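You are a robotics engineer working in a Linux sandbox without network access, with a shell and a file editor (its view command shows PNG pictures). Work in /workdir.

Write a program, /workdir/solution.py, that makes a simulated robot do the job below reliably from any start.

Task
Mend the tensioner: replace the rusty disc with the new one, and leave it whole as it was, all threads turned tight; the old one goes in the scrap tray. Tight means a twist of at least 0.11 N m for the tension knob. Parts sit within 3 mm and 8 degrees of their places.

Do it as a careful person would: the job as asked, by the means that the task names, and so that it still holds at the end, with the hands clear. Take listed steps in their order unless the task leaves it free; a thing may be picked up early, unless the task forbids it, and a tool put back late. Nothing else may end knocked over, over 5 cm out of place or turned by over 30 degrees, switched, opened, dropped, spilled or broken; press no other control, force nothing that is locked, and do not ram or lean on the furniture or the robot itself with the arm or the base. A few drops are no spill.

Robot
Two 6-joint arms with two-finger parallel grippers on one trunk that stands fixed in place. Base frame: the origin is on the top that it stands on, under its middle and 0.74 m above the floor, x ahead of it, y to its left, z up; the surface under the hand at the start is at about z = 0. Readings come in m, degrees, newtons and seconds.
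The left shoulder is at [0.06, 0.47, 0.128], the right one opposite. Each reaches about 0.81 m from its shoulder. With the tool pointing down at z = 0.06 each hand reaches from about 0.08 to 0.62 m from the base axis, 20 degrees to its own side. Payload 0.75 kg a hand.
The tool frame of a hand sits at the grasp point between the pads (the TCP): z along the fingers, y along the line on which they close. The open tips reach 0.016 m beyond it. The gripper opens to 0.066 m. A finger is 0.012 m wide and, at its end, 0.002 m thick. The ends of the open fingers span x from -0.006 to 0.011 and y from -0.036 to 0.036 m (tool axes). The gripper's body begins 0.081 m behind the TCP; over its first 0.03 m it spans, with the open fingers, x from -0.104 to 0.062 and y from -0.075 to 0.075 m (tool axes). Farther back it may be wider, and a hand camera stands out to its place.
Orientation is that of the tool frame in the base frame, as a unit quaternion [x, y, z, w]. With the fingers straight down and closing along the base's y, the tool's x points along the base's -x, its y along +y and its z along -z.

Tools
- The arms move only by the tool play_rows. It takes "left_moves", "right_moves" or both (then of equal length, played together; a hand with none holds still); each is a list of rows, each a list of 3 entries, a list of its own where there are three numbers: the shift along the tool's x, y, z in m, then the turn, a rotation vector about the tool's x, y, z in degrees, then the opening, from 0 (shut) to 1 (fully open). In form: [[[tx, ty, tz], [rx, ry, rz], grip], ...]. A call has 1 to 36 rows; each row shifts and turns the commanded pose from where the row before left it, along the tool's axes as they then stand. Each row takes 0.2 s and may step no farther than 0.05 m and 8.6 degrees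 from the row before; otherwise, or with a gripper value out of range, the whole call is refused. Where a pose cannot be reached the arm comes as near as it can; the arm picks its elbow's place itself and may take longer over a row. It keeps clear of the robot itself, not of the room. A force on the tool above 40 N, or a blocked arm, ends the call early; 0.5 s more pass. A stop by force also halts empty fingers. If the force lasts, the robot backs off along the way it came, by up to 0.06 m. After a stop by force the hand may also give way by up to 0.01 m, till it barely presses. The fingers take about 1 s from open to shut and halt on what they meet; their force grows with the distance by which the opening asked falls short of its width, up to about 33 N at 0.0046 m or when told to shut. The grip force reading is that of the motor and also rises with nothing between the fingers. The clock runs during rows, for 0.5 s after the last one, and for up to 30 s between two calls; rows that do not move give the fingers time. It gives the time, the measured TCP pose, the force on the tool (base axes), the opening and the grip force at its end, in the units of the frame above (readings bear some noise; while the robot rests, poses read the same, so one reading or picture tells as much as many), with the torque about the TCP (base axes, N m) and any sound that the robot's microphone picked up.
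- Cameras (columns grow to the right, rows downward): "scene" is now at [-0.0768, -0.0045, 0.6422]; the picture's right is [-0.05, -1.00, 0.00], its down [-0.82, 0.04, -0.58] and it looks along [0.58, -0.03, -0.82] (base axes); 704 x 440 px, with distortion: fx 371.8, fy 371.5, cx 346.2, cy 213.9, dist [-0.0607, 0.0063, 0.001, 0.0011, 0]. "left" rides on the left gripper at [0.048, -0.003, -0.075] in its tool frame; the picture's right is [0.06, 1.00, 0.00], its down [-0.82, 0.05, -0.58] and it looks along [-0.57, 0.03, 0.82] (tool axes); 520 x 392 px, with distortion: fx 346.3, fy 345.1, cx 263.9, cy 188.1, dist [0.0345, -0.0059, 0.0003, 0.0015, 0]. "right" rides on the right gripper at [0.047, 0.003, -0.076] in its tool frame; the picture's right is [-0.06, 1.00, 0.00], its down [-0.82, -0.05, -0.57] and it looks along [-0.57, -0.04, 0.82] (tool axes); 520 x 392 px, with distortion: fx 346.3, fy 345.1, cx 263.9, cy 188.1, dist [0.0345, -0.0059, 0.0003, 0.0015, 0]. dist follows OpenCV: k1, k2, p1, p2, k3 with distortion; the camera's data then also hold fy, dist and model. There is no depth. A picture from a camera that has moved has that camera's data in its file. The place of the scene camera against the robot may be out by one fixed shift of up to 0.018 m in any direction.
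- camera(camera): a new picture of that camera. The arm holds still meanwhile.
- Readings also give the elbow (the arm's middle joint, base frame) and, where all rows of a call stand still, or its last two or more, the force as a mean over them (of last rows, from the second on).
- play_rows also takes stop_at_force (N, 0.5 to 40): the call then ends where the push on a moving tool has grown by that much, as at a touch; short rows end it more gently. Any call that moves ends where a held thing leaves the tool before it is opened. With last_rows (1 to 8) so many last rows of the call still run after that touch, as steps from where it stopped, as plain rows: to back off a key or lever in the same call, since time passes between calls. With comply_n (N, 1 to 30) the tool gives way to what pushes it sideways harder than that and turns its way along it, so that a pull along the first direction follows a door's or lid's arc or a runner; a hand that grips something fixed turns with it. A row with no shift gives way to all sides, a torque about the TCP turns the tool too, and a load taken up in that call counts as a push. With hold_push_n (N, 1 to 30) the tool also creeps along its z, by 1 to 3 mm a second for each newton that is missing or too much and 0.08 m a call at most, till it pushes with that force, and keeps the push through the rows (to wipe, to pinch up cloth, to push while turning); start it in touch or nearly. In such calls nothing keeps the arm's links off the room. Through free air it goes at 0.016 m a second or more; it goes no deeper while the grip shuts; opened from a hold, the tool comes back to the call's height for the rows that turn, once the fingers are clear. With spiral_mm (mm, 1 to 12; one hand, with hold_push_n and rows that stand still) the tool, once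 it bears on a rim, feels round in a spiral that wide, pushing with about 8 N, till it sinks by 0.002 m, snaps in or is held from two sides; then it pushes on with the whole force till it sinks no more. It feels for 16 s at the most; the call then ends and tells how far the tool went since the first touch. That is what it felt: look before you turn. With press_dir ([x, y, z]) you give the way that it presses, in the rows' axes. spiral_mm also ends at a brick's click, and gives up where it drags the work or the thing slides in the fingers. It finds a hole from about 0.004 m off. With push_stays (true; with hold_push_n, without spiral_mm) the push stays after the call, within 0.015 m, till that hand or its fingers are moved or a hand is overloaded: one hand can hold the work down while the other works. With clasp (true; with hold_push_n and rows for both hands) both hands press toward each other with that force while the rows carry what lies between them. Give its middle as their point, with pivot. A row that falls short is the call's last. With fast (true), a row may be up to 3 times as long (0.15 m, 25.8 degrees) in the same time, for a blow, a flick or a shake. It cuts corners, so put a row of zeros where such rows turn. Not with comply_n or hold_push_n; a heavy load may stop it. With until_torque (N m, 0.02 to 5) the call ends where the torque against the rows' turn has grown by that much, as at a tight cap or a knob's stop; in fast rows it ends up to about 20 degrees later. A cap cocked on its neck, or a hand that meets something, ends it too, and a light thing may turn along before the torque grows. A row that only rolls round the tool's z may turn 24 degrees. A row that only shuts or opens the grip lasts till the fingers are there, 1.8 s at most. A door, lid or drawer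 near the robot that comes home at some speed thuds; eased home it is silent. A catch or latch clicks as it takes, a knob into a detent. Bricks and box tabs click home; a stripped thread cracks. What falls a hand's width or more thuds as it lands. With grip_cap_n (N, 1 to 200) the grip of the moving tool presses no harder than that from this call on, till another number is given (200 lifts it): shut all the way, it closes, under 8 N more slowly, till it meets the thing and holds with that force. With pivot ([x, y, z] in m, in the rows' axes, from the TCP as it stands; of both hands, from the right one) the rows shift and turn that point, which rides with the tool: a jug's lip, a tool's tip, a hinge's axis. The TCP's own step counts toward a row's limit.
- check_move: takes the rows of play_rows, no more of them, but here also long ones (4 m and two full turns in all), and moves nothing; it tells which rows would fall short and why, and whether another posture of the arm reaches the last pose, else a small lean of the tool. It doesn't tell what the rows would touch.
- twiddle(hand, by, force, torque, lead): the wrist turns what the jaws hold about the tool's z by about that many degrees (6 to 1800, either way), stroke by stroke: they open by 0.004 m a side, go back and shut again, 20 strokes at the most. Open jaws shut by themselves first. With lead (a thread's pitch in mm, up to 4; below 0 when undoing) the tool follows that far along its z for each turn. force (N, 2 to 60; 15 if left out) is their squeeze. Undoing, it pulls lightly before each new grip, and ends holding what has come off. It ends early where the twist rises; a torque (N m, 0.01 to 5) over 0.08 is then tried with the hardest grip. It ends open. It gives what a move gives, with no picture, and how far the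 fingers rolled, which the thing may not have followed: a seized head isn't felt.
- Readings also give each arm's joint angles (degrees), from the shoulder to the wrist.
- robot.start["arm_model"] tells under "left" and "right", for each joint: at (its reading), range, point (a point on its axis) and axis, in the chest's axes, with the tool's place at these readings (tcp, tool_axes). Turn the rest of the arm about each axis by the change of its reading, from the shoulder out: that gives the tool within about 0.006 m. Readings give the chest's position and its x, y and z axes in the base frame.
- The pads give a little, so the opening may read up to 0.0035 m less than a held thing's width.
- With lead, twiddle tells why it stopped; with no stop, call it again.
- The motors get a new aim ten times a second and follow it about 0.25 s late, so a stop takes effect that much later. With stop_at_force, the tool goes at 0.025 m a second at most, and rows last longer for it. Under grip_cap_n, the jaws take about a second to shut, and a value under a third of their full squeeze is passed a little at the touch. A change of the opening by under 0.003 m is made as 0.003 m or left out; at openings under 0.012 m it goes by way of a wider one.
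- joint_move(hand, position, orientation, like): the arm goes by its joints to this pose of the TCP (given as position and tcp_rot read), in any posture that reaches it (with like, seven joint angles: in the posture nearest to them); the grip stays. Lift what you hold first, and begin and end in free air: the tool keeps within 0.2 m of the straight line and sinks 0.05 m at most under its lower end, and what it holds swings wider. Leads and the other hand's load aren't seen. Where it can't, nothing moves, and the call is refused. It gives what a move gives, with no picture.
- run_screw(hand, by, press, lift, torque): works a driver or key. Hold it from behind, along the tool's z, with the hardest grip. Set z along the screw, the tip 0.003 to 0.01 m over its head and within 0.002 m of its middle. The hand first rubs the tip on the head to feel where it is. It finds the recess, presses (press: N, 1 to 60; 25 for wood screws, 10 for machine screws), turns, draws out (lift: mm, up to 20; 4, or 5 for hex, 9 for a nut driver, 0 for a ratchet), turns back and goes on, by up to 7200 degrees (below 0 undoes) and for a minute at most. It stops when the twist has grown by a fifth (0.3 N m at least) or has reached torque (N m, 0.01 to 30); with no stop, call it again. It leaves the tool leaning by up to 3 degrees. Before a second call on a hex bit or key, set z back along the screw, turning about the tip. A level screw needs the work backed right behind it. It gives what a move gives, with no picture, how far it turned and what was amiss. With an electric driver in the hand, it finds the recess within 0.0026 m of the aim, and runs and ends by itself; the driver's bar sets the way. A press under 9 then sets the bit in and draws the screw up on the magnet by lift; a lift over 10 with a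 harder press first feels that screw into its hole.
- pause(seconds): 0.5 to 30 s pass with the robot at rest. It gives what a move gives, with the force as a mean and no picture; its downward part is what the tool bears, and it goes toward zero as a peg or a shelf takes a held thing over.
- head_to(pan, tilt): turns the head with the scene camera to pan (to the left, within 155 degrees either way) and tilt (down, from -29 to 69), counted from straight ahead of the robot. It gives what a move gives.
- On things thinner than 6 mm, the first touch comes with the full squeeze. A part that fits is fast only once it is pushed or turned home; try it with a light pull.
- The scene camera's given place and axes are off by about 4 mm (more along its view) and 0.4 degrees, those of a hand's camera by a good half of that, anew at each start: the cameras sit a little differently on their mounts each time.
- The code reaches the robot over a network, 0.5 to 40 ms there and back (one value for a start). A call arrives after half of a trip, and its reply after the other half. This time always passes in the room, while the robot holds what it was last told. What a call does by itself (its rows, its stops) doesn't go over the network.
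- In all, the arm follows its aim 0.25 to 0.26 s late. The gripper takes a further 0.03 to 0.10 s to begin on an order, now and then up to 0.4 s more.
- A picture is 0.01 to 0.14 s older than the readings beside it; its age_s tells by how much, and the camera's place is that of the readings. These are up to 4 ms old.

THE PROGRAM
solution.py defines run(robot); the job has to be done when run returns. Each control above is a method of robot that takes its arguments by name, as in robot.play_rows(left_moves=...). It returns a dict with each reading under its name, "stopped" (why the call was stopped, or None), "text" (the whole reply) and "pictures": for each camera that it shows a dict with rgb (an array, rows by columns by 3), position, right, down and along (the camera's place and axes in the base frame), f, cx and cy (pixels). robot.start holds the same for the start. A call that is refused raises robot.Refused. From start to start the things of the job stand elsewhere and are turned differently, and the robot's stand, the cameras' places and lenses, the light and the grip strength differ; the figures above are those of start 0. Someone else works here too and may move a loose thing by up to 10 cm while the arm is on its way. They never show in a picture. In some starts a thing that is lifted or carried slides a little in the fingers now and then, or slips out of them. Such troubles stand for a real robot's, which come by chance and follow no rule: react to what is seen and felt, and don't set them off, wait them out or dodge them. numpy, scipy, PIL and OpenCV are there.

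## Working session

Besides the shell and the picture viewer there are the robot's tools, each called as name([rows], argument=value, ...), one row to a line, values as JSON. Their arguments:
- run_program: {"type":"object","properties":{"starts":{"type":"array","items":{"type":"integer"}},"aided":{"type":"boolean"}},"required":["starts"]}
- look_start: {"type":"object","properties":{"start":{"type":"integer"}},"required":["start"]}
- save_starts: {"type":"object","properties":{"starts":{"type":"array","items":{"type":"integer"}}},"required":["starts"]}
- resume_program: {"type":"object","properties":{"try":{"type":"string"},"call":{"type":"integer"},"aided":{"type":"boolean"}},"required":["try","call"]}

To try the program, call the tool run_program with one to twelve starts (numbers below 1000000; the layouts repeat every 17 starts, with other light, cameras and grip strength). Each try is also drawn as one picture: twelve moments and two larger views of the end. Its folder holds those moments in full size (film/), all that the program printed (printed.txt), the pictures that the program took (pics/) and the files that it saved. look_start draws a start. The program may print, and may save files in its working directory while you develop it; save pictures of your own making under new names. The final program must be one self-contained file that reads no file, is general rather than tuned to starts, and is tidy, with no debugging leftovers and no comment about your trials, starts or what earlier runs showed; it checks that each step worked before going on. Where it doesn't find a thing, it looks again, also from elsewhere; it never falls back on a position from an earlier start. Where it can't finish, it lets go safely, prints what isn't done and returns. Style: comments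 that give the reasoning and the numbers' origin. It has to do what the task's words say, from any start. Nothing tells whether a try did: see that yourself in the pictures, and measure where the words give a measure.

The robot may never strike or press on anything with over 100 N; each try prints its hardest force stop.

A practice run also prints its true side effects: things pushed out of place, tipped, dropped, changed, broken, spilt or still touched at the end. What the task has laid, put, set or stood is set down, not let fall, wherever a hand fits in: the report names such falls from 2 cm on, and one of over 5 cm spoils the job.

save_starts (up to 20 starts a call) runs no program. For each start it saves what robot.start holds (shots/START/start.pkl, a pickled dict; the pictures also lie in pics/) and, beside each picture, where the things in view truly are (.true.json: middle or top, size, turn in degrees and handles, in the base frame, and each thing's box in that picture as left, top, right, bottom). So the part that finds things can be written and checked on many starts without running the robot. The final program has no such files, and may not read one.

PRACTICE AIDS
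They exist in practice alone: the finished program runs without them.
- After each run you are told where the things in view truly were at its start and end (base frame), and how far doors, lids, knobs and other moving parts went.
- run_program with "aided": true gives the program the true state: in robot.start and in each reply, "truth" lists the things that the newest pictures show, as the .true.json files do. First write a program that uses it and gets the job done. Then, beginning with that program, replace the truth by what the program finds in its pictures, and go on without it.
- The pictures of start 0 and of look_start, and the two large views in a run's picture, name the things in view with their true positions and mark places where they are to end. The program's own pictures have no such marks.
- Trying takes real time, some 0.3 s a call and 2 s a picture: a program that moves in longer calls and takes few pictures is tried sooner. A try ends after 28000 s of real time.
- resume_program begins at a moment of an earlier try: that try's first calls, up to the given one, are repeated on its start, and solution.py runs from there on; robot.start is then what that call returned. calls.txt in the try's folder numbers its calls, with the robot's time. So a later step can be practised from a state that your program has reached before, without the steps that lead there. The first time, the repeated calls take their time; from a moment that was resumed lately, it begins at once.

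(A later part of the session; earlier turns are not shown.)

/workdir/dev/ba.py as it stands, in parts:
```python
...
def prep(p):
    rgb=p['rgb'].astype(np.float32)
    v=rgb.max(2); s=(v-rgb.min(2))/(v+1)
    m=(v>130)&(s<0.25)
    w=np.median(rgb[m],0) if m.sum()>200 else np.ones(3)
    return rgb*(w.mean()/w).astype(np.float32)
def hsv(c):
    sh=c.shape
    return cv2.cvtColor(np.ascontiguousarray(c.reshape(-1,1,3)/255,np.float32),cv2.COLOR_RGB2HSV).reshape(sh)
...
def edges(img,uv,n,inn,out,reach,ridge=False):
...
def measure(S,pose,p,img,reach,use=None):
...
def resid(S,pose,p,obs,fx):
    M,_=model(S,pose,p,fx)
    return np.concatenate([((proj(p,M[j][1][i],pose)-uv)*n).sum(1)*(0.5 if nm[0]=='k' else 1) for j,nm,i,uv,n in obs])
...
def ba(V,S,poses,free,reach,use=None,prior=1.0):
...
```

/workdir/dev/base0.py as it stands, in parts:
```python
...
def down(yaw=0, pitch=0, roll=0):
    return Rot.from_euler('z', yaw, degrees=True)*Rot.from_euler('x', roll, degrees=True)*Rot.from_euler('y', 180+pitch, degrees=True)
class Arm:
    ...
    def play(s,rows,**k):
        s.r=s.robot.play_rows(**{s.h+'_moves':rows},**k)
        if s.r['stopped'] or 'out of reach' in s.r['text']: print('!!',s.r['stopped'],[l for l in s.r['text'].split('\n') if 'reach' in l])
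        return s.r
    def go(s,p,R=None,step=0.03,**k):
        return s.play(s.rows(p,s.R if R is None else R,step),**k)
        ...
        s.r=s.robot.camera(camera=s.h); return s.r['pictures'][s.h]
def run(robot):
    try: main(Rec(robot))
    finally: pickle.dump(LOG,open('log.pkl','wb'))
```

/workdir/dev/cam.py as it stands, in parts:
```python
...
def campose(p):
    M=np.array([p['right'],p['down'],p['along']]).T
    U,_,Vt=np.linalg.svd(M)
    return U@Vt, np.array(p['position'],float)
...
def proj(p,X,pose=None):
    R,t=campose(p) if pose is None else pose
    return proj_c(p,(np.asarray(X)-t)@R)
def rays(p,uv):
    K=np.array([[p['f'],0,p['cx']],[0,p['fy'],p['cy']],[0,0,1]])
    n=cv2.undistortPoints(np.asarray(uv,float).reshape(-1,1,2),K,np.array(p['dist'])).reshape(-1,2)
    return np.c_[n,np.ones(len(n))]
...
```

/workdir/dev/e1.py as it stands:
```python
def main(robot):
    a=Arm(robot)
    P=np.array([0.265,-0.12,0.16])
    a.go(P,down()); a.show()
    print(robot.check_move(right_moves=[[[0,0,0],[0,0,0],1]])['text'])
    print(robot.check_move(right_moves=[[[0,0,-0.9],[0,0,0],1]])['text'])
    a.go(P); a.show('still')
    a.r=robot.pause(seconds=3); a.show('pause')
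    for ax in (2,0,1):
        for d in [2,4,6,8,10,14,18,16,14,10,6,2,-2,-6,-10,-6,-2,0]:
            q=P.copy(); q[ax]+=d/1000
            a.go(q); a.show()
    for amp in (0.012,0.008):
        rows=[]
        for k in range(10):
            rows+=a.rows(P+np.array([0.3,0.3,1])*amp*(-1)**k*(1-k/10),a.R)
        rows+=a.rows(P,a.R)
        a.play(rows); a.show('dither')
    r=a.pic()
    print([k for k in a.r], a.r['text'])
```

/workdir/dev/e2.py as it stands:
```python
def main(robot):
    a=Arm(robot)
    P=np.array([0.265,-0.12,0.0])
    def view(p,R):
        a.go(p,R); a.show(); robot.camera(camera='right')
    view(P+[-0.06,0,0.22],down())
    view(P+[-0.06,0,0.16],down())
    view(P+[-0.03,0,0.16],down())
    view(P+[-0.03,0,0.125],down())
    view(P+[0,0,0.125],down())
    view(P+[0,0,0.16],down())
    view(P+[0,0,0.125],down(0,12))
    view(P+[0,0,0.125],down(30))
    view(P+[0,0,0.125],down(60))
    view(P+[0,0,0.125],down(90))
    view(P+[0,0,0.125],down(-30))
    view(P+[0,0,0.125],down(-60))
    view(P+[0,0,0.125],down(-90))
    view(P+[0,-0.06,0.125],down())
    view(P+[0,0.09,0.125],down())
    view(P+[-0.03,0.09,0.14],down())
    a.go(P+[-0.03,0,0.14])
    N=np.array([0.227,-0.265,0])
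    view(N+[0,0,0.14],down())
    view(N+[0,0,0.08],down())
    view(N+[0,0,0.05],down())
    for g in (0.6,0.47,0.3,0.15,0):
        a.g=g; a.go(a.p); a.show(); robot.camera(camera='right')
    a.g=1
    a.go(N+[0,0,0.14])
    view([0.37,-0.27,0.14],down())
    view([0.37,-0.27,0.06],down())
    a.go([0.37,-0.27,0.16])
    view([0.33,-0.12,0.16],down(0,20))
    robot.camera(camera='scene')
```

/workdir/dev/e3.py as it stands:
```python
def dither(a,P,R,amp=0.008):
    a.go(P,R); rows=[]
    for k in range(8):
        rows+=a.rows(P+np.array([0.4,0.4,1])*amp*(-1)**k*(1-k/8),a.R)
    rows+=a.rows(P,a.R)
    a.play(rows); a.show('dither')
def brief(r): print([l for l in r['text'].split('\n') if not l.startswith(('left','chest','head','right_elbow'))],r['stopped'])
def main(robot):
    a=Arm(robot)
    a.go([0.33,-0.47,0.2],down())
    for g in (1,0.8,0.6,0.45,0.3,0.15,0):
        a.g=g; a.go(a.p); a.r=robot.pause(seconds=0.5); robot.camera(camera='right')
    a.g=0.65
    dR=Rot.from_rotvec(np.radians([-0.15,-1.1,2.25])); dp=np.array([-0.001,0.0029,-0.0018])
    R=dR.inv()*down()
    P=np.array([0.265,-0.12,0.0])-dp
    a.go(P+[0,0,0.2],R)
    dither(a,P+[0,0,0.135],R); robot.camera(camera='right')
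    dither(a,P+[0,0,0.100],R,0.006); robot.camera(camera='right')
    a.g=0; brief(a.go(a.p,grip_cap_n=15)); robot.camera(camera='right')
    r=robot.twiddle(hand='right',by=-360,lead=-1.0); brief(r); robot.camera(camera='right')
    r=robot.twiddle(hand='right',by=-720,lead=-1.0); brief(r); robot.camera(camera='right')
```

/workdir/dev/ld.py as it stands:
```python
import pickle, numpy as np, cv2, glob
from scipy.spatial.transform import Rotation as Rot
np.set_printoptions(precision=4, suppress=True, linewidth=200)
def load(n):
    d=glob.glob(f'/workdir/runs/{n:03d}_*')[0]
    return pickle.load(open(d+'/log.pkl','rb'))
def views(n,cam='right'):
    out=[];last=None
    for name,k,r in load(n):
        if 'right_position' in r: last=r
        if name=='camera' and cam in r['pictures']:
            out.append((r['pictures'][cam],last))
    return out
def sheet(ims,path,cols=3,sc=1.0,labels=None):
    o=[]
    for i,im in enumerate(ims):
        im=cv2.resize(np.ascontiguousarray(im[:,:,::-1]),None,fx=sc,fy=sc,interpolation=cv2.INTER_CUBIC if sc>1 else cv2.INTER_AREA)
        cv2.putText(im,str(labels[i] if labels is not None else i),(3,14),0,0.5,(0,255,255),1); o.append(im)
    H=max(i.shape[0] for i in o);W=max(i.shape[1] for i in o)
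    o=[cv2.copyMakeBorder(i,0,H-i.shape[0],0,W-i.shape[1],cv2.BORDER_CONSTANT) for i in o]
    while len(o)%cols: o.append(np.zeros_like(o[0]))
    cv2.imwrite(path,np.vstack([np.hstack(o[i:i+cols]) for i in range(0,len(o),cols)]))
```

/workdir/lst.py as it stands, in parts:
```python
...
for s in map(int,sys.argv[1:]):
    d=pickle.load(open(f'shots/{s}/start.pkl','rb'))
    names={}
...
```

run_program(starts=[1], aided=true)

```text
start 1: the program ran to its end; ended at 114 s after 35 calls; force stops 0; side effects: none; picture: runs/006_start1/film.png
truly, at the start (base frame, m): tensioner deck middle [0.265, -0.09, 0.051], turned -90.0 degrees; disc middle [0.265, 0.0, 0.053], turned -90.0 degrees; disc middle [0.265, 0.0, 0.057], turned -90.0 degrees; spring cup middle [0.265, 0.0, 0.062], turned -90.0 degrees; disc middle [0.265, -0.06, 0.053], turned -90.0 degrees; disc middle [0.265, -0.06, 0.057], turned -90.0 degrees; spring cup middle [0.265, -0.06, 0.062], turned -90.0 degrees; tension spring middle [0.265, -0.06, 0.071], turned -90.0 degrees; disc middle [0.265, -0.12, 0.053], turned -90.0 degrees; new disc middle [0.227, -0.265, 0.021], turned 93.0 degrees; spring cup middle [0.265, -0.12, 0.062], turned -90.0 degrees; disc middle [0.265, -0.18, 0.053], turned -90.0 degrees; disc middle [0.265, -0.18, 0.057], turned -90.0 degrees; spring cup middle [0.265, -0.18, 0.062], turned -90.0 degrees; tension knob middle [0.265, 0.0, 0.09], turned -90.0 degrees; tension knob middle [0.265, -0.06, 0.09], turned -90.0 degrees
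truly, at the end (base frame, m): tensioner deck middle [0.265, -0.09, 0.051], turned -90.0 degrees; disc middle [0.265, 0.0, 0.053], turned -90.0 degrees; disc middle [0.265, 0.0, 0.057], turned -90.0 degrees; spring cup middle [0.265, 0.0, 0.062], turned -90.0 degrees; disc middle [0.265, -0.06, 0.053], turned -90.0 degrees; disc middle [0.265, -0.06, 0.057], turned -90.0 degrees; spring cup middle [0.265, -0.06, 0.062], turned -90.0 degrees; tension spring middle [0.265, -0.06, 0.071], turned -90.0 degrees; disc middle [0.265, -0.12, 0.053], turned -90.0 degrees; new disc middle [0.227, -0.265, 0.021], turned 93.0 degrees; spring cup middle [0.265, -0.12, 0.063], turned -90.0 degrees; tension spring middle [0.265, -0.12, 0.071], turned -90.0 degrees; disc middle [0.265, -0.18, 0.053], turned -90.0 degrees; disc middle [0.265, -0.18, 0.057], turned -90.0 degrees; spring cup middle [0.265, -0.18, 0.062], turned -90.0 degrees; tension spring middle [0.265, -0.18, 0.071], turned -90.0 degrees
dither t 22.8 cmd [ 0.266  -0.1229  0.1368] err mm [ 0.7 -0.2  2.6] deg [ 0.19 -0.53  0.19] F [-0.6, -1.3, 0.3] w 0.0425
dither t 26.1 cmd [ 0.266  -0.1229  0.1018] err mm [1.2 0.8 2.6] deg [ 0.3  -0.53  0.07] F [0.3, 0.2, 0.8] w 0.0425
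['time: 27.7', 'right_position: [0.2667, -0.1218, 0.1043]', 'right_tcp_rot: [0.019, 1.0, 0.004, -0.006]', 'right_contact_force: [-0.1, -0.6, 3.4]', 'right_mean force: [-0.26, -0.04, 1.44]', 'right_ft_torque: [0.01, 0.07, -0.01]', 'right_grip_width: 0.0264', 'right_finger_force: 13.5', 'right_joint angles: [58.9, 12.6, 0.0, 97.7, 0.9, 69.7, 60.7]', "right joints allow a turn about the tool's z of: [110.0, -230.0]"] None
['time: 52.1', 'right_position: [0.2646, -0.1217, 0.1059]', 'right_tcp_rot: [1.0, -0.026, -0.01, 0.001]', 'right_contact_force: [0.2, 1.1, 0.7]', 'right_mean force: [-0.24, -0.3, -0.07]', 'right_ft_torque: [0.01, 0.0, 0.01]', 'right_grip_width: 0.0414', 'right_finger_force: 0.1', 'right_joint angles: [59.1, 12.7, 0.0, 97.1, 0.9, 70.8, -118.3]', 'fingers rolled: -360.0', 'strokes: 3'] None
['time: 114.2', 'right_position: [0.2658, -0.1218, 0.1062]', 'right_tcp_rot: [0.999, -0.039, -0.01, 0.001]', 'right_contact_force: [-0.3, -0.4, -0.8]', 'right_mean force: [-0.34, -0.65, -0.33]', 'right_ft_torque: [0.06, -0.08, -0.02]', 'right_grip_width: 0.0414', 'right_finger_force: 0.1', 'right_joint angles: [59.0, 12.7, 0.0, 97.0, 0.9, 70.8, -116.9]', 'fingers rolled: -720.0', 'strokes: 5'] None
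```

```bash
cd /workdir; python3 -c "
import sys; sys.path.insert(0,'dev')
from ld import *; from cam import *
V=views(6)
sheet([v[0]['rgb'] for v in V],'pics/a.png',4,0.8)
"
```

```text
(no output)
```

View /workdir/pics/a.png

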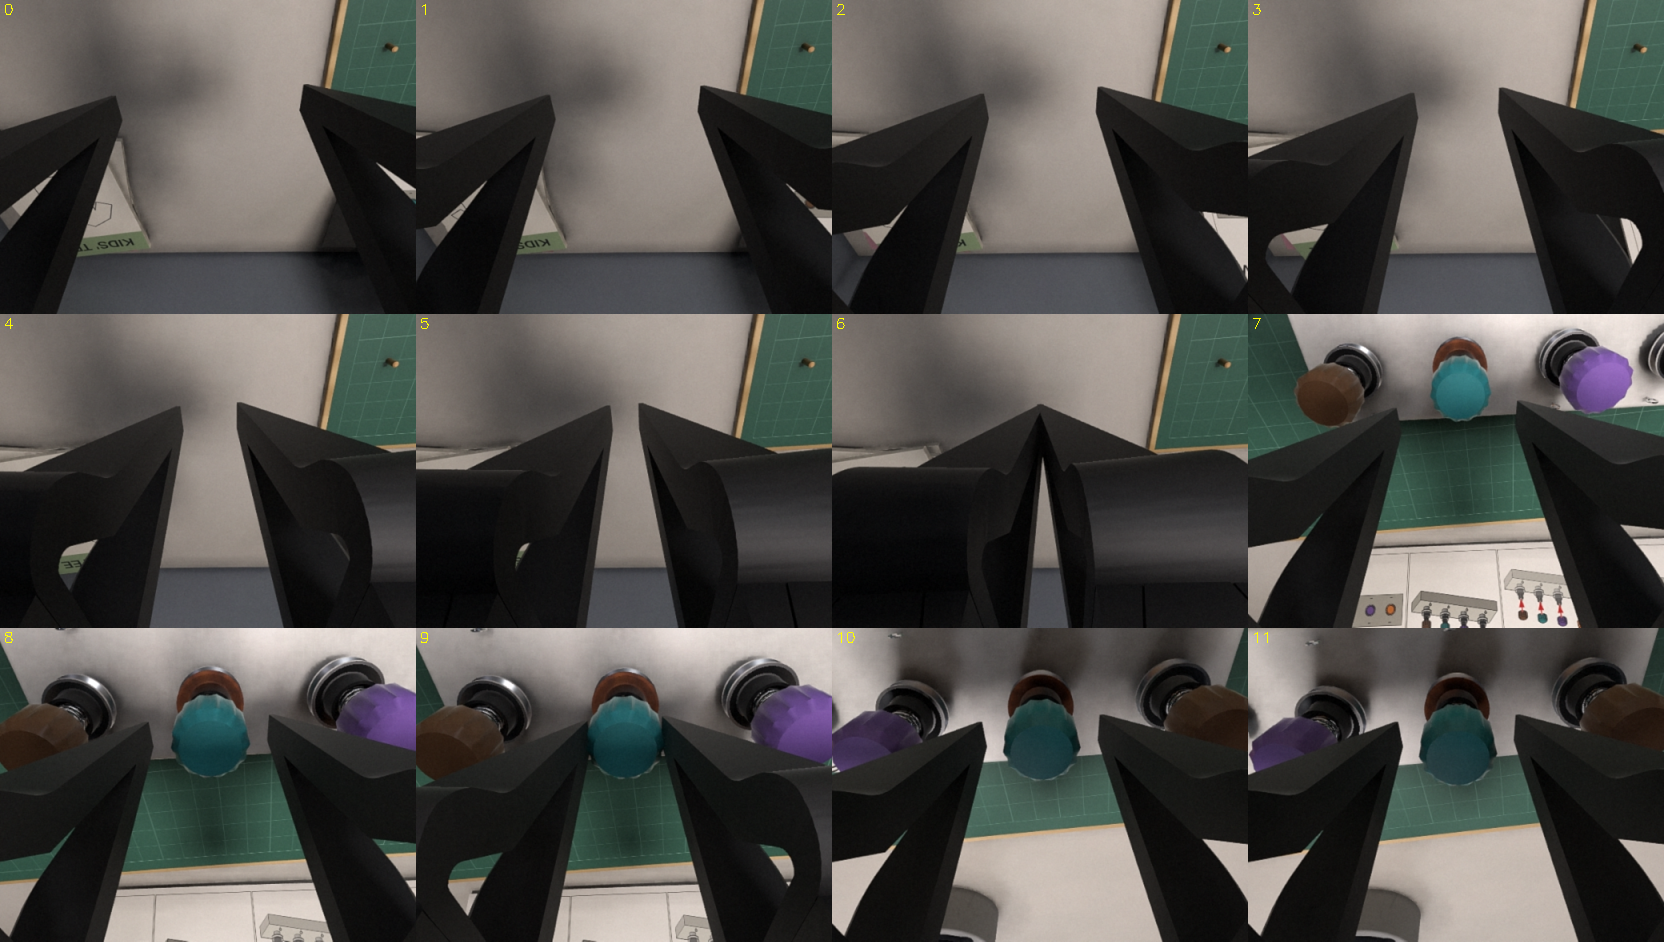

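```bash
cd /workdir; cat > dev/an2.py <<'E'
from ba import *
from scipy.optimize import least_squares
S,_=pickle.load(open('dev/ba2.pkl','rb'))
V=views(6)
dR=Rot.from_rotvec(np.radians([-0.15,-1.1,2.25])).as_matrix(); dp=np.array([-0.001,0.0029,-0.0018]); off=np.array([0.047,0.003,-0.076])
for i in (7,8,9,10,11):
    p,r=V[i]; R0,t0=campose(p); Rt=Rot.from_quat(r['right_tcp_rot']).as_matrix(); tcp0=t0-Rt@off
    ps=[(dR@R0,tcp0+dp+dR@Rt@off)]
    for reach in (10,8,6,4,3,2,2): _,ps,rm,ob=ba([V[i]],S,ps,[],reach,(lambda n:n not in('grid','k3','t3')) if reach>5 else (lambda n:n not in('k3','t3')),prior=10)
    R,t=ps[0]; d=R@R0.T
    print(i,'dTCP',((t-d@Rt@off-tcp0)*1000).round(1),np.degrees(Rot.from_matrix(d).as_rotvec()).round(2),rm)
    x=np.zeros(3)
    for reach in (10,6,4,3,2):
        pose=(R,t-x); obs,fx=measure(S,pose,p,p['img'],reach,lambda n:n in('k3','t3'))
        x=least_squares(lambda x:resid(S,(R,t-x),p,obs,fx),x,loss='cauchy',x_scale=0.001).x
    print('   knob shift',x*1000)
# fingers: trace silhouette lines
print('fingers')
for i in range(6):
    p,r=V[i]; L=p['rgb'].astype(np.float32).mean(2)
    Rt=Rot.from_quat(r['right_tcp_rot']); R0,t0=campose(p)
    m=(L<60).astype('u1'); 
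    out=[]
    for side in (0,1):
        cx=int(p['cx'])
        # inner outline by rows
        rows=np.arange(100,300); pts=[]
        for v in rows:
            seg=L[v,cx::-1] if side==0 else L[v,cx:]
            k=np.argmax(seg<62)
            if k>3 and k<200:
                lo=seg[k+2]; hi=seg[k-3]; mid=(lo+hi)/2; j=k-3+np.argmax(seg[k-3:]<mid); u=j-(mid-seg[j])/(seg[j-1]-seg[j])
                pts.append((cx-u if side==0 else cx+u,v))
        pts=np.array(pts); v0=pts[0,1]
        def line(q):
            n=rays(p,q); _,_,Vt=np.linalg.svd(n); return Vt[-1]
        tip=line(pts[(pts[:,1]>v0+7)&(pts[:,1]<v0+24)]); low=line(pts[(pts[:,1]>v0+42)&(pts[:,1]<v0+150)])
        u0=int(pts[6,0]); up=[]
        for du in range(8,40):
            u=u0-du if side==0 else u0+du
            seg=L[90:170,u]; k=np.argmax(seg<65); lo=seg[k+2]; hi=seg[k-3]; mid=(lo+hi)/2; j=k-3+np.argmax(seg[k-3:]<mid); up.append((u,90+j-(mid-seg[j])/(seg[j-1]-seg[j])))
        top=line(np.array(up))
        out.append((np.cross(tip,top),np.cross(tip,low),top,low))
    w=r['right_grip_width']; Rc=Rt.inv().as_matrix()@R0; tc=Rt.inv().apply(t0-np.array(r['right_position']))
    res=[]
    for c in (0,1):
        a,b=[Rc@(o[c]/o[c][2]) for o in out]
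        s=np.linalg.lstsq(np.c_[-a,b],[0,w,0],rcond=None)[0]; res.append(tc+(a*s[0]+b*s[1])/2)
    dirs=[np.cross(Rc@out[0][c],Rc@out[1][c]) for c in (2,3)]
    print(w,'tc',(tc*1000).round(1),'front corner',(res[0]*1000).round(1),'back corner',(res[1]*1000).round(1),[d/d[2] for d in dirs])
E
python3 dev/an2.py
```

```text
7 dTCP [-0.5  2.9 -1.9] [-0.16 -1.09  2.24] [(245, np.float64(0.14011198722971646))]
   knob shift [ 0.251  -0.0524 -0.4155]
8 dTCP [-0.8  2.7 -2.1] [-0.1  -1.04  2.38] [(99, np.float64(0.14883122712617525))]
   knob shift [ 0.2443 -0.0943 -0.4666]
9 dTCP [-0.5  3.1 -1.9] [-0.09 -1.05  2.35] [(78, np.float64(0.14767523230867005))]
   knob shift [ 0.4542 -0.1385 -0.821 ]
10 dTCP [-1.   2.  -2.1] [-0.78 -0.79  2.39] [(67, np.float64(0.12253048966576267))]
   knob shift [-0.1347  0.0868  0.8322]
11 dTCP [-0.7  2.  -2.1] [-0.89 -0.75  2.36] [(78, np.float64(0.12949796132597258))]
   knob shift [-0.2548  0.2204  2.4665]
fingers
0.066 tc [ 46.    2.4 -76.9] front corner [ 9.8 -0.8 15. ] back corner [-6.5 -0.2 14.1] [array([-0.26  ,  0.1876,  1.    ]), array([ 0.2032, -0.0234,  1.    ])]
0.053 tc [ 46.2   2.4 -76.9] front corner [10.5 -0.7 14.8] back corner [-0.2 -1.1 14.9] [array([-0.2921,  0.104 ,  1.    ]), array([ 0.2667, -0.0657,  1.    ])]
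0.04 tc [ 46.5   2.3 -76.7] front corner [13.2  2.5  1.3] back corner [ 0.  -2.1 18.9] [array([-0.3417, -0.0206,  1.    ]), array([ 0.0785, -0.0141,  1.    ])]
0.03 tc [ 46.2   2.2 -76.7] front corner [ 25.1   7.3 -26.7] back corner [ 1.1 -2.  16. ] [array([-0.2532,  0.2727,  1.    ]), array([ 0.02  , -0.0163,  1.    ])]
0.02 tc [ 46.2   2.2 -76.8] front corner [ 29.6   6.6 -37.6] back corner [ 3.9 -1.6 10.9] [array([-0.2744,  0.2319,  1.    ]), array([-0.0694, -0.0199,  1.    ])]Traceback (most recent call last):
  File "/workdir/dev/an2.py", line 41, in <module>
    seg=L[90:170,u]; k=np.argmax(seg<65); lo=seg[k+2]; hi=seg[k-3]; mid=(lo+hi)/2; j=k-3+np.argmax(seg[k-3:]<mid); up.append((u,90+j-(mid-seg[j])/(seg[j-1]-seg[j])))
                                             ~~~^^^^^
IndexError: index 80 is out of bounds for axis 0 with size 80
```

```bash
cd /workdir; python3 -c "
import sys; sys.path.insert(0,'dev')
from ld import *; from cam import *
V=views(6)
def g(im): return (255*(im/255.)**0.55).astype('u1')
sheet([g(V[i][0]['rgb'][95:225,170:350]) for i in (3,6)],'pics/a.png',2,4.5)
"
```

```text
(no output)
```

View /workdir/pics/a.png

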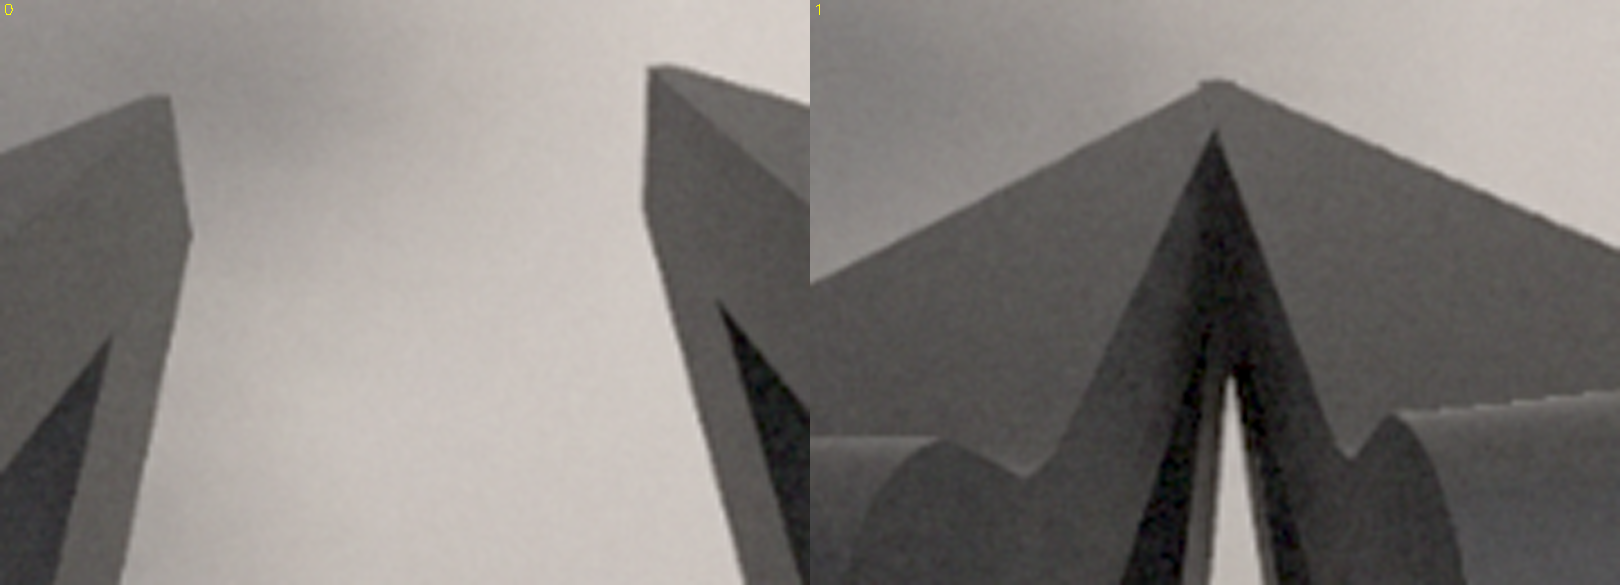

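```bash
cd /workdir; cat > dev/fing.py <<'E'
from ba import *
from scipy.optimize import least_squares
import ba, glob
_c=ba.cls
def cls2(c,name):
    h,s,v=np.moveaxis(hsv(c),-1,0)
    if name=='finger': return (v<0.27)&(s*v<0.05)
    if name=='nf': return (v>0.3)|(s*v>0.07)
    return _c(c,name)
ba.cls=cls2
F0=dict(xa=0.0100,xb=-0.001,zt=0.015,g=0.0,th=0.001,ux=-0.2,uy=0.3,lx=0.25,ly=0.05)
def fmodel(F,w):
    out=[]
    for s in (-1,1):
        y=s*(w/2+F['g']); A=np.array([F['xa'],y,F['zt']]); B=np.array([F['xb'],y,F['zt']])
        t=np.linspace(0.15,0.85,12)[:,None]; out.append((A+(B-A)*t,B-A,np.array([0,-s,0.3])))
        t=np.linspace(0.003,0.03,20)[:,None]; d=np.array([-F['ux'],s*F['uy'],-1]); out.append((A+[0,s*F['th'],0]+d*t,d,np.array([1,0,0.3])))
        t=np.linspace(0.003,0.045,20)[:,None]; d=np.array([-F['lx'],s*F['ly'],-1]); out.append((B+d*t,d,np.array([-1,-s,0.])))
    return out
def fmeas(F,w,p,pose,reach):
    if 'img' not in p: p['img']=prep(p)
    obs=[]
    for k,(X,d,o) in enumerate(fmodel(F,w)):
        uv=proj(p,X,pose); T=proj(p,X+d*1e-4,pose)-uv; n=T[:,::-1]*[1,-1]; n/=np.linalg.norm(n,axis=1)[:,None]
        s=-1 if k<3 else 1
        want=np.array([0,-1]) if k%3==1 else np.array([-s,0]); n*=np.sign(n@want)[:,None]
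        dd,ok=edges(p['img'],uv,n,'finger','nf',reach); ok&=(uv[:,0]>5)&(uv[:,0]<514)&(uv[:,1]<386)
        obs.append((ok,(uv+n*dd[:,None])[ok],n[ok]))
    return obs
def fres(F,w,p,pose,obs):
    return np.concatenate([((proj(p,X[ok],pose)-uv)*n).sum(1) for (X,_,_),(ok,uv,n) in zip(fmodel(F,w),obs)])
def mount(p,r,h):
    Rt=Rot.from_quat(r[h+'_tcp_rot']); R0,t0=campose(p)
    return Rt.inv().as_matrix()@R0, Rt.inv().apply(t0-np.array(r[h+'_position']))
if __name__=='__main__':
    V=views(6)[:6]; st=load(6)[0][2]; pose=mount(st['pictures']['right'],st,'right'); print(pose[1])
    F=dict(F0); keys=list(F)
    for reach in (12,10,8,6,4,3,2):
        O=[fmeas(F,r['right_grip_width'],p,pose,reach) for p,r in V]
        f=lambda x:np.concatenate([fres(dict(zip(keys,x)),r['right_grip_width'],p,(Rot.from_rotvec(x[-3:]).as_matrix()@pose[0],pose[1]+[0,x[-4],0]),o) for (p,r),o in zip(V,O)]+[x[-3:]/0.004])
        s=least_squares(f,np.r_[[F[k] for k in keys],0,0,0,0],loss='cauchy',f_scale=reach/5,x_scale='jac'); F=dict(zip(keys,s.x))
    print({k:round(v,5) for k,v in F.items()},s.x[-4:],np.median(np.abs(s.fun)),len(s.fun))
    for h in ('right','left'):
        D=[];M=[]
        for d in sorted(glob.glob('shots/*')):
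            st=pickle.load(open(d+'/start.pkl','rb')); p=st['pictures'][h]; w=st[h+'_grip_width']; pose=mount(p,st,h); x=np.zeros(3)
            for reach in (16,12,8,5,3,2):
                o=fmeas(F,w,p,(pose[0],pose[1]+x),reach)
                s=least_squares(lambda x:fres(F,w,p,(pose[0],pose[1]+x),o),x,loss='cauchy',f_scale=reach/5,x_scale=1e-3); x=s.x
            D.append(np.r_[x*1000,len(s.fun),np.median(np.abs(s.fun))]); M.append(np.r_[pose[1]*1000,np.degrees(np.arctan2(-pose[0][0,2],pose[0][2,2])),np.degrees(pose[0][1,2]),np.degrees(pose[0][0,0]),p['f']])
        D=np.array(D);M=np.array(M); print(h,'shift mean',D.mean(0),'sd',D.std(0),'min n',D[:,3].min(),'max',D.max(0)); print(' mount mean',M.mean(0),'sd',M.std(0),'min',M.min(0),'max',M.max(0))
E
python3 dev/fing.py
```

```text
[ 0.0465  0.0022 -0.0767]
{'xa': np.float64(0.00777), 'xb': np.float64(-0.00218), 'zt': np.float64(0.01496), 'g': np.float64(-0.00025), 'th': np.float64(0.00159), 'ux': np.float64(-0.199), 'uy': np.float64(0.43936), 'lx': np.float64(0.41058), 'ly': np.float64(0.07869)} [0.0016 0.     0.     0.    ] 1.353824517988533 238
right shift mean [-1.0448  0.3064  0.2054 80.7297  0.2195] sd [2.3443 1.7058 2.4991 3.0549 0.0845] min n 73.0 max [ 3.1375  4.2219  7.09   87.      0.4187]
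 mount mean [ 47.0453   2.7742 -76.4955  35.0792  -1.9815  -3.4436 346.3   ] sd [0.6519 0.5597 0.2181 0.0915 0.055  0.059  0.    ] min [ 46.0536   1.7803 -76.8393  34.9054  -2.1062  -3.5547 346.3   ] max [ 48.3491   3.6869 -76.0428  35.3005  -1.8841  -3.3211 346.3   ]
left shift mean [-1.1653  0.0672  0.7119 76.4595  0.2267] sd [ 1.7576  1.0589  2.4815 10.7542  0.0863] min n 42.0 max [ 2.3816  2.0088  7.4741 87.      0.4711]
 mount mean [ 46.9122  -2.8464 -76.3947  35.0628   1.9843   3.426  346.3   ] sd [0.5365 0.5664 0.2004 0.0839 0.0476 0.0614 0.    ] min [ 45.9606  -3.8786 -76.6729  34.8849   1.8932   3.2897 346.3   ] max [ 47.9059  -1.8799 -75.9433  35.2227   2.0826   3.5349 346.3   ]
```

```bash
cd /workdir; cat > dev/fing2.py <<'E'
from fing import *
import ba
for p,r in views(6): print((mount(p,r,'right')[1]*1000).round(1),end=' ')
print()
def cls3(c,name):
    h,s,v=np.moveaxis(hsv(c),-1,0)
    if name=='finger': return (v<0.22)&(s*v<0.05)
    if name=='nf': return (v>0.25)|(s*v>0.07)
ba.cls=cls3
V=views(6)[:6]+views(6)[7:9]; st=load(6)[0][2]; pose=mount(st['pictures']['right'],st,'right'); pose=(pose[0],np.array([0.047,0.0028,-0.0765]))
F=dict(xa=0.0105,xb=-0.0005,zt=0.015,g=0.0,th=0.001,ux=-0.2,uy=0.44,lx=0.3,ly=0.07); keys=list(F); e=np.array([0.001,0,0,0])
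for reach in (12,12,10,10,8,8,6,4,3,2,2):
    ps=lambda x:(Rot.from_rotvec(x[-3:]).as_matrix()@pose[0],pose[1]+[0,x[-4],0])
    O=[fmeas(F,r['right_grip_width'],p,ps(e),reach) for p,r in V]
    f=lambda x:np.concatenate([fres(dict(zip(keys,x)),r['right_grip_width'],p,ps(x),o) for (p,r),o in zip(V,O)]+[x[-3:]/0.004])
    s=least_squares(f,np.r_[[F[k] for k in keys],e],loss='cauchy',f_scale=reach/5,x_scale=1e-3); F=dict(zip(keys,s.x)); e=s.x[-4:]
print({k:round(float(v),5) for k,v in F.items()},e,np.median(np.abs(s.fun)),len(s.fun))
ims=[]
for (p,r),o in list(zip(V,O))[0:6:2]:
    im=cv2.resize((255*(p['rgb']/255.)**0.7).astype('u1'),None,fx=2,fy=2)
    for (X,_,_),(ok,uv,n) in zip(fmodel(F,r['right_grip_width']),o):
        for b in uv: cv2.circle(im,tuple(((b+.5)*2).astype(int)),2,(255,0,0),-1)
        for b in proj(p,X,ps(e)): cv2.circle(im,tuple(((b+.5)*2).astype(int)),1,(255,255,0),-1)
    ims.append(im[180:560])
sheet(ims,'pics/a.png',1,0.9)
E
python3 dev/fing2.py
```

```text
[ 46.    2.4 -76.9] [ 46.2   2.4 -76.9] [ 46.5   2.3 -76.7] [ 46.2   2.2 -76.7] [ 46.2   2.2 -76.8] [ 46.1   2.2 -76.8] [ 46.    2.1 -76.7] [ 46.5   2.2 -76.3] [ 46.3   2.5 -76.6] [ 46.5   2.1 -76.5] [ 48.    3.4 -77. ] [ 47.5   3.3 -76.9] 
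{'xa': 0.00828, 'xb': -0.00165, 'zt': 0.01535, 'g': -0.0001, 'th': 0.00185, 'ux': -0.19984, 'uy': 0.44156, 'lx': 0.36204, 'ly': 0.10191} [ 0.0005 -0.0025 -0.0001  0.0014] 0.08302459874059603 776
```

View /workdir/pics/a.png

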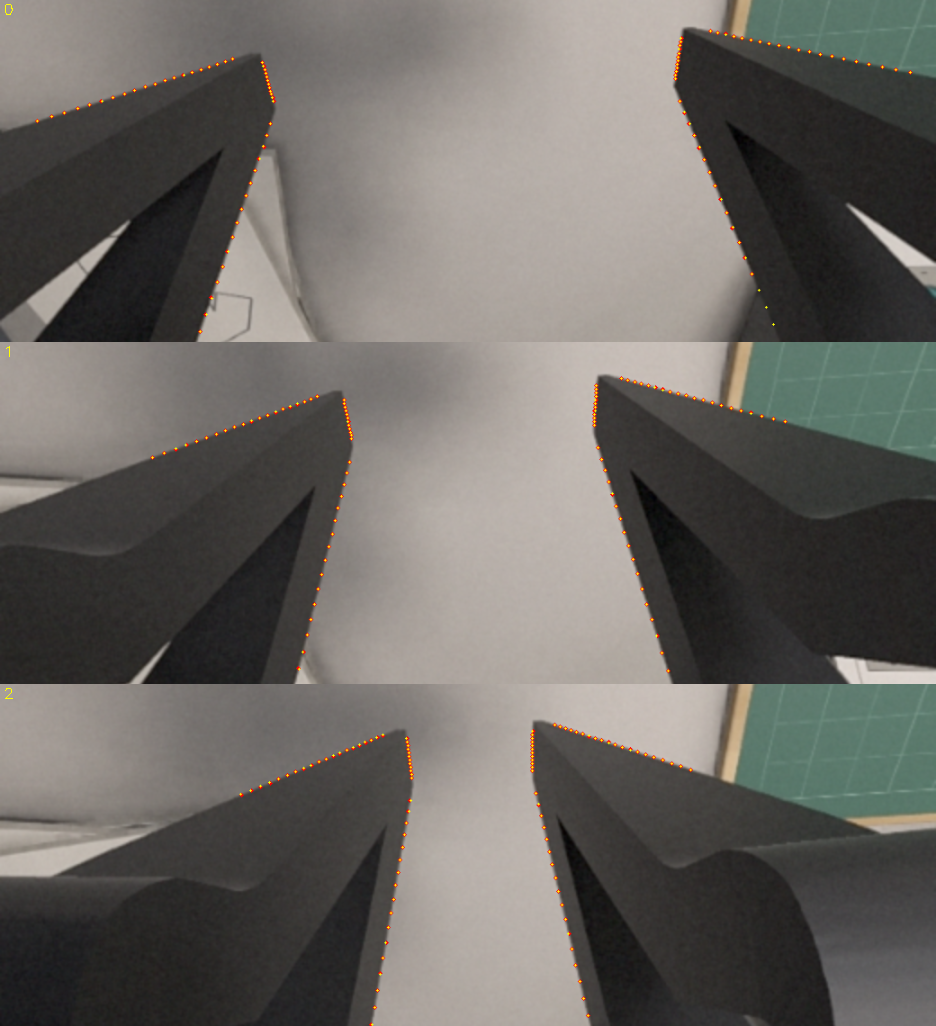

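```bash
cd /workdir; cat > dev/fing3.py <<'E'
from fing import *
F={'xa': 0.00828, 'xb': -0.00165, 'zt': 0.01535, 'g': -0.0001, 'th': 0.00185, 'ux': -0.19984, 'uy': 0.44156, 'lx': 0.36204, 'ly': 0.10191}
for h,sy in (('right',1),('left',-1)):
    D=[];M=[]
    for d in sorted(glob.glob('shots/*')):
        st=pickle.load(open(d+'/start.pkl','rb')); p=st['pictures'][h]; w=st[h+'_grip_width']; pose=mount(p,st,h); M.append(Rot.from_matrix(pose[0])); pose=(pose[0],np.array([0.047,0.0028*sy,-0.0765])); x=np.zeros(3)
        for reach in (20,16,12,8,5,3,2):
            o=fmeas(F,w,p,(pose[0],pose[1]+x),reach)
            s=least_squares(lambda x:fres(F,w,p,(pose[0],pose[1]+x),o),x,loss='cauchy',f_scale=reach/5,x_scale=1e-3); x=s.x
        D.append(np.r_[x*1000,len(s.fun),np.median(np.abs(s.fun))])
    D=np.array(D); print(h,'shift mean',D.mean(0),'sd',D.std(0),'min',D.min(0),'max',D.max(0)); print(Rot.concatenate(M).mean().as_matrix())
E
python3 dev/fing3.py
cat > dev/e4.py <<'E'
def brief(r): print([l for l in r['text'].split('\n') if not l.startswith(('left','chest','head','right_elbow'))],r['stopped'])
def main(robot):
    for k in range(3):
        r=robot.twiddle(hand='right',by=-720,lead=-1.0); brief(r); robot.camera(camera='right')
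        if r['right_grip_width']<0.03: break
    robot.play_rows(right_moves=[[[0,0,-0.01],[0,0,0],0]]*4); robot.pause(seconds=1); robot.camera(camera='right')
E
cat dev/base0.py dev/e4.py | sed 's/^def run(robot):/def run(robot):\n    import time; T=time.time()/' > solution.py; tail -2 runs/006_start1/calls.txt
```

```text
right shift mean [ -0.0966   0.3971  -0.1035 101.7838   0.1861] sd [2.2719 1.5291 2.3901 2.7913 0.0636] min [-5.1247 -3.4065 -5.4541 89.      0.0887] max [  4.2473   3.9711   4.874  104.       0.3441]
[[-0.0601 -0.8164 -0.5744]
 [ 0.9982 -0.0492 -0.0346]
 [ 0.     -0.5754  0.8179]]
left shift mean [-0.1058  0.176  -0.0138 97.      0.1831] sd [ 1.8467  1.2346  2.3092 12.7661  0.0734] min [-3.9912 -2.8181 -7.3006 60.      0.0836] max [  5.4427   3.7797   4.9881 104.       0.367 ]
[[ 0.0598 -0.8166 -0.5741]
 [ 0.9982  0.0487  0.0346]
 [-0.0003 -0.5752  0.818 ]]
34 114.2 s twiddle
35 114.2 s camera
```

resume_program(try="runs/006_start1", call=35, aided=true)

```text
start 1: the program ran to its end; ended at 242 s after 7 calls; force stops 0; side effects: none; picture: runs/007_start1/film.png
truly, at the start (base frame, m): tensioner deck middle [0.265, -0.09, 0.051], turned -90.0 degrees; disc middle [0.265, 0.0, 0.053], turned -90.0 degrees; disc middle [0.265, 0.0, 0.057], turned -90.0 degrees; spring cup middle [0.265, 0.0, 0.062], turned -90.0 degrees; disc middle [0.265, -0.06, 0.053], turned -90.0 degrees; disc middle [0.265, -0.06, 0.057], turned -90.0 degrees; spring cup middle [0.265, -0.06, 0.062], turned -90.0 degrees; tension spring middle [0.265, -0.06, 0.071], turned -90.0 degrees; disc middle [0.265, -0.12, 0.053], turned -90.0 degrees; new disc middle [0.227, -0.265, 0.021], turned 93.0 degrees; spring cup middle [0.265,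 -0.12, 0.062], turned -90.0 degrees; disc middle [0.265, -0.18, 0.053], turned -90.0 degrees; disc middle [0.265, -0.18, 0.057], turned -90.0 degrees; spring cup middle [0.265, -0.18, 0.062], turned -90.0 degrees; tension knob middle [0.265, 0.0, 0.09], turned -90.0 degrees; tension knob middle [0.265, -0.06, 0.09], turned -90.0 degrees
truly, at the end (base frame, m): tensioner deck middle [0.265, -0.09, 0.051], turned -90.0 degrees; disc middle [0.265, 0.0, 0.053], turned -90.0 degrees; disc middle [0.265, 0.0, 0.057], turned -90.0 degrees; spring cup middle [0.265, 0.0, 0.062], turned -90.0 degrees; disc middle [0.265, -0.06, 0.053], turned -90.0 degrees; disc middle [0.265, -0.06, 0.057], turned -90.0 degrees; spring cup middle [0.265, -0.06, 0.062], turned -90.0 degrees; tension spring middle [0.265, -0.06, 0.071], turned -90.0 degrees; disc middle [0.265, -0.12, 0.053], turned -90.0 degrees; new disc middle [0.227, -0.265, 0.021], turned 93.0 degrees; spring cup middle [0.265, -0.12, 0.063], turned -90.0 degrees; tension spring middle [0.265, -0.121, 0.071], turned -91.0 degrees; disc middle [0.265, -0.18, 0.053], turned -90.0 degrees; disc middle [0.265, -0.18, 0.057], turned -90.0 degrees; spring cup middle [0.265, -0.18, 0.062], turned -90.0 degrees; tension spring middle [0.265, -0.18, 0.071], turned -90.0 degrees
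['time: 177.3', 'right_position: [0.2647, -0.1222, 0.1074]', 'right_tcp_rot: [0.998, -0.057, -0.011, 0.004]', 'right_contact_force: [1.1, 1.9, 0.7]', 'right_mean force: [0.57, 0.83, 0.54]', 'right_ft_torque: [-0.05, 0.02, 0.01]', 'right_grip_width: 0.0414', 'right_finger_force: 0.1', 'right_joint angles: [59.1, 12.8, 0.0, 96.8, 0.9, 71.4, -114.8]', 'fingers rolled: -720.0', 'strokes: 5'] None
['time: 239.6', 'right_position: [0.2648, -0.122, 0.1067]', 'right_tcp_rot: [-0.274, 0.962, 0.0, -0.008]', 'right_contact_force: [0.9, 3.2, -1.5]', 'right_mean force: [1.53, 1.82, 2.49]', 'right_ft_torque: [0.06, -0.04, 0.0]', 'right_grip_width: 0.0054', 'right_finger_force: 14.6', 'right_joint angles: [59.2, 12.6, 0.0, 97.1, 0.8, 70.9, 27.1]', 'fingers rolled: -580.0', 'strokes: 4', 'stopped: the grip shut on nothing'] the grip shut on nothing
```

```bash
cd /workdir; for d in runs/00*; do echo $d $(stat -c %y $d/solution.py | cut -c12-19) $(stat -c %y $d/film.png | cut -c12-19); done; stat -c '%y %n' dev/e1.py dev/e2.py dev/e3.py dev/e4.py | cut -c12-19,36-; python3 -c "
import sys; sys.path.insert(0,'dev')
from ld import *; from cam import *
V=views(7)
sheet([v[0]['rgb'] for v in V]+[cv2.imread('runs/007_start1/film.png')[600:,640:,::-1]],'pics/a.png',2,1.2)
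"
```

```text
runs/002_start1 18:11:34 00:00:00
runs/004_start1 18:24:33 00:00:00
runs/005_start1 18:28:35 00:00:00
runs/006_start1 18:36:07 00:00:00
runs/007_start1 18:48:08 00:00:00
18:23:46 dev/e1.py
18:27:45 dev/e2.py
18:35:20 dev/e3.py
18:47:23 dev/e4.py
```

View /workdir/pics/a.png

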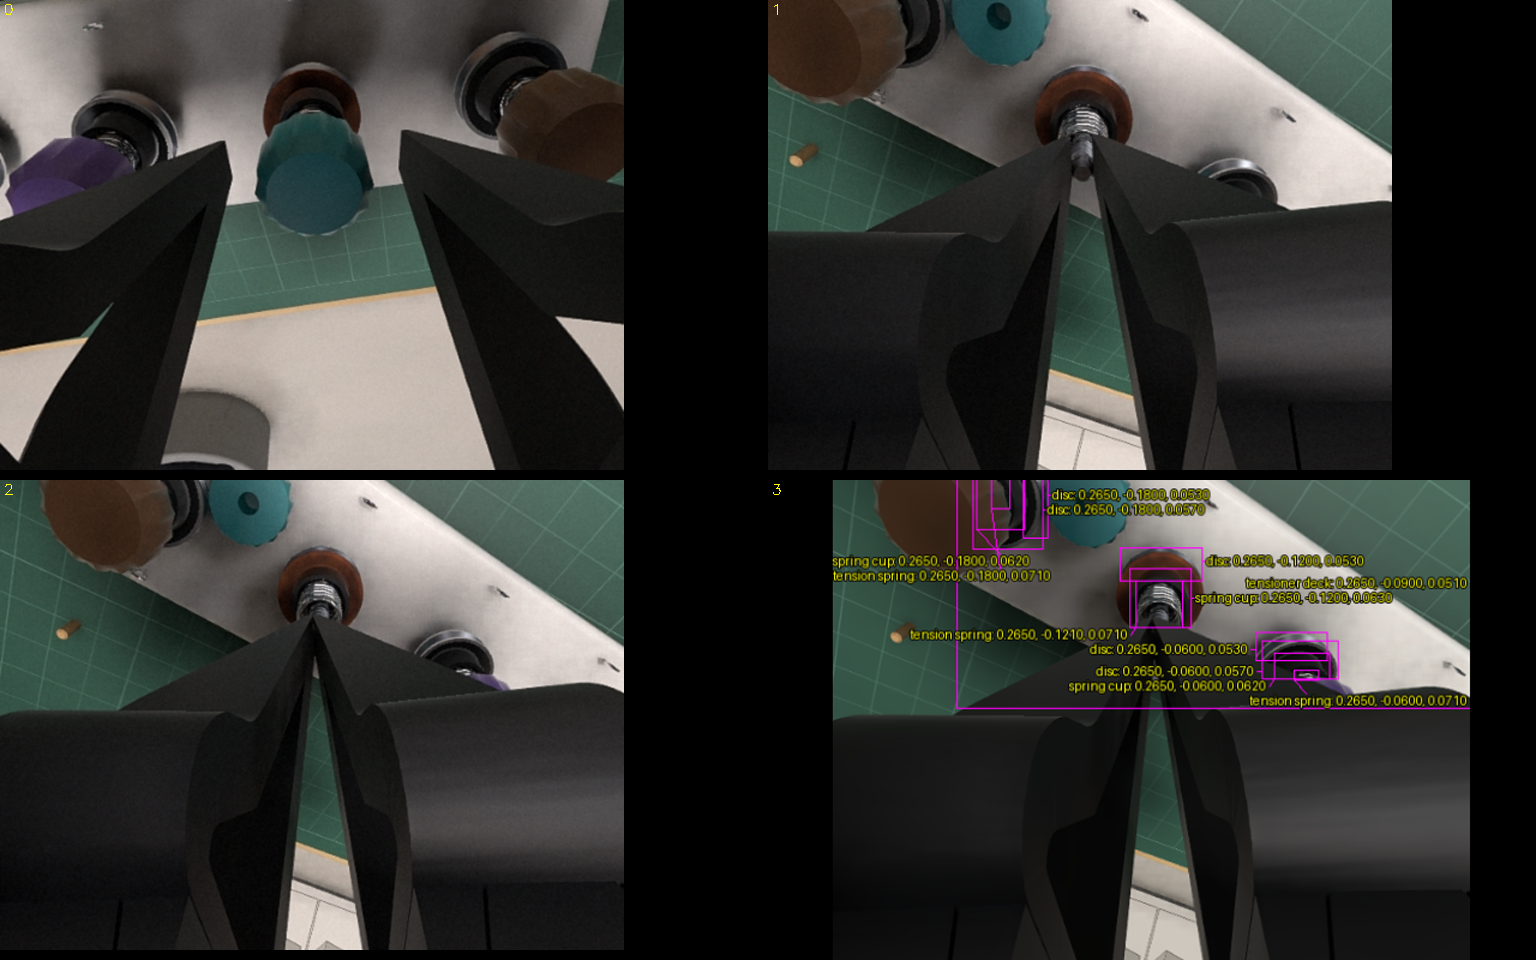

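```bash
cd /workdir; cat > dev/e5.py <<'E'
def main(robot):
    import time; T=time.time()
    a=Arm(robot); tr=robot.start['truth']
    D=[t for t in tr if t['name']=='tensioner deck'][0]; N=np.array([t for t in tr if t['name']=='new disc'][0]['centre'])
    P=np.array(D['centre'])*[1,1,0]+[0,-0.03,0]
    l=Arm(robot,'left')
    if l.p[1]<0.3: l.go([0.33,0.35,0.3],step=0.05)
    def view(p,R,g=None):
        if g is not None: a.g=g
        rows=a.rows(p,R,0.045,8)+[[[0,0,0],[0,0,0],a.g]]*2
        a.play(rows); robot.camera(camera='right')
    view(P+[-0.03,0,0.20],down())
    view(P+[0,0,0.145],down(),0.65)
    view([N[0],N[1],0.15],down())
    view([N[0],N[1],0.10],down())
    if D['tilt']==8:
        view([N[0]-0.04,N[1]-0.02,0.08],down(30,-10))
        view([N[0]-0.01,N[1]-0.06,0.06],down(80,-10))
        a.go([N[0],N[1]-0.06,0.15])
    robot.camera(camera='scene')
    print('real',time.time()-T,time.strftime('%X'))
E
cat dev/base0.py dev/e5.py > solution.py
```

```text
(no output)
```

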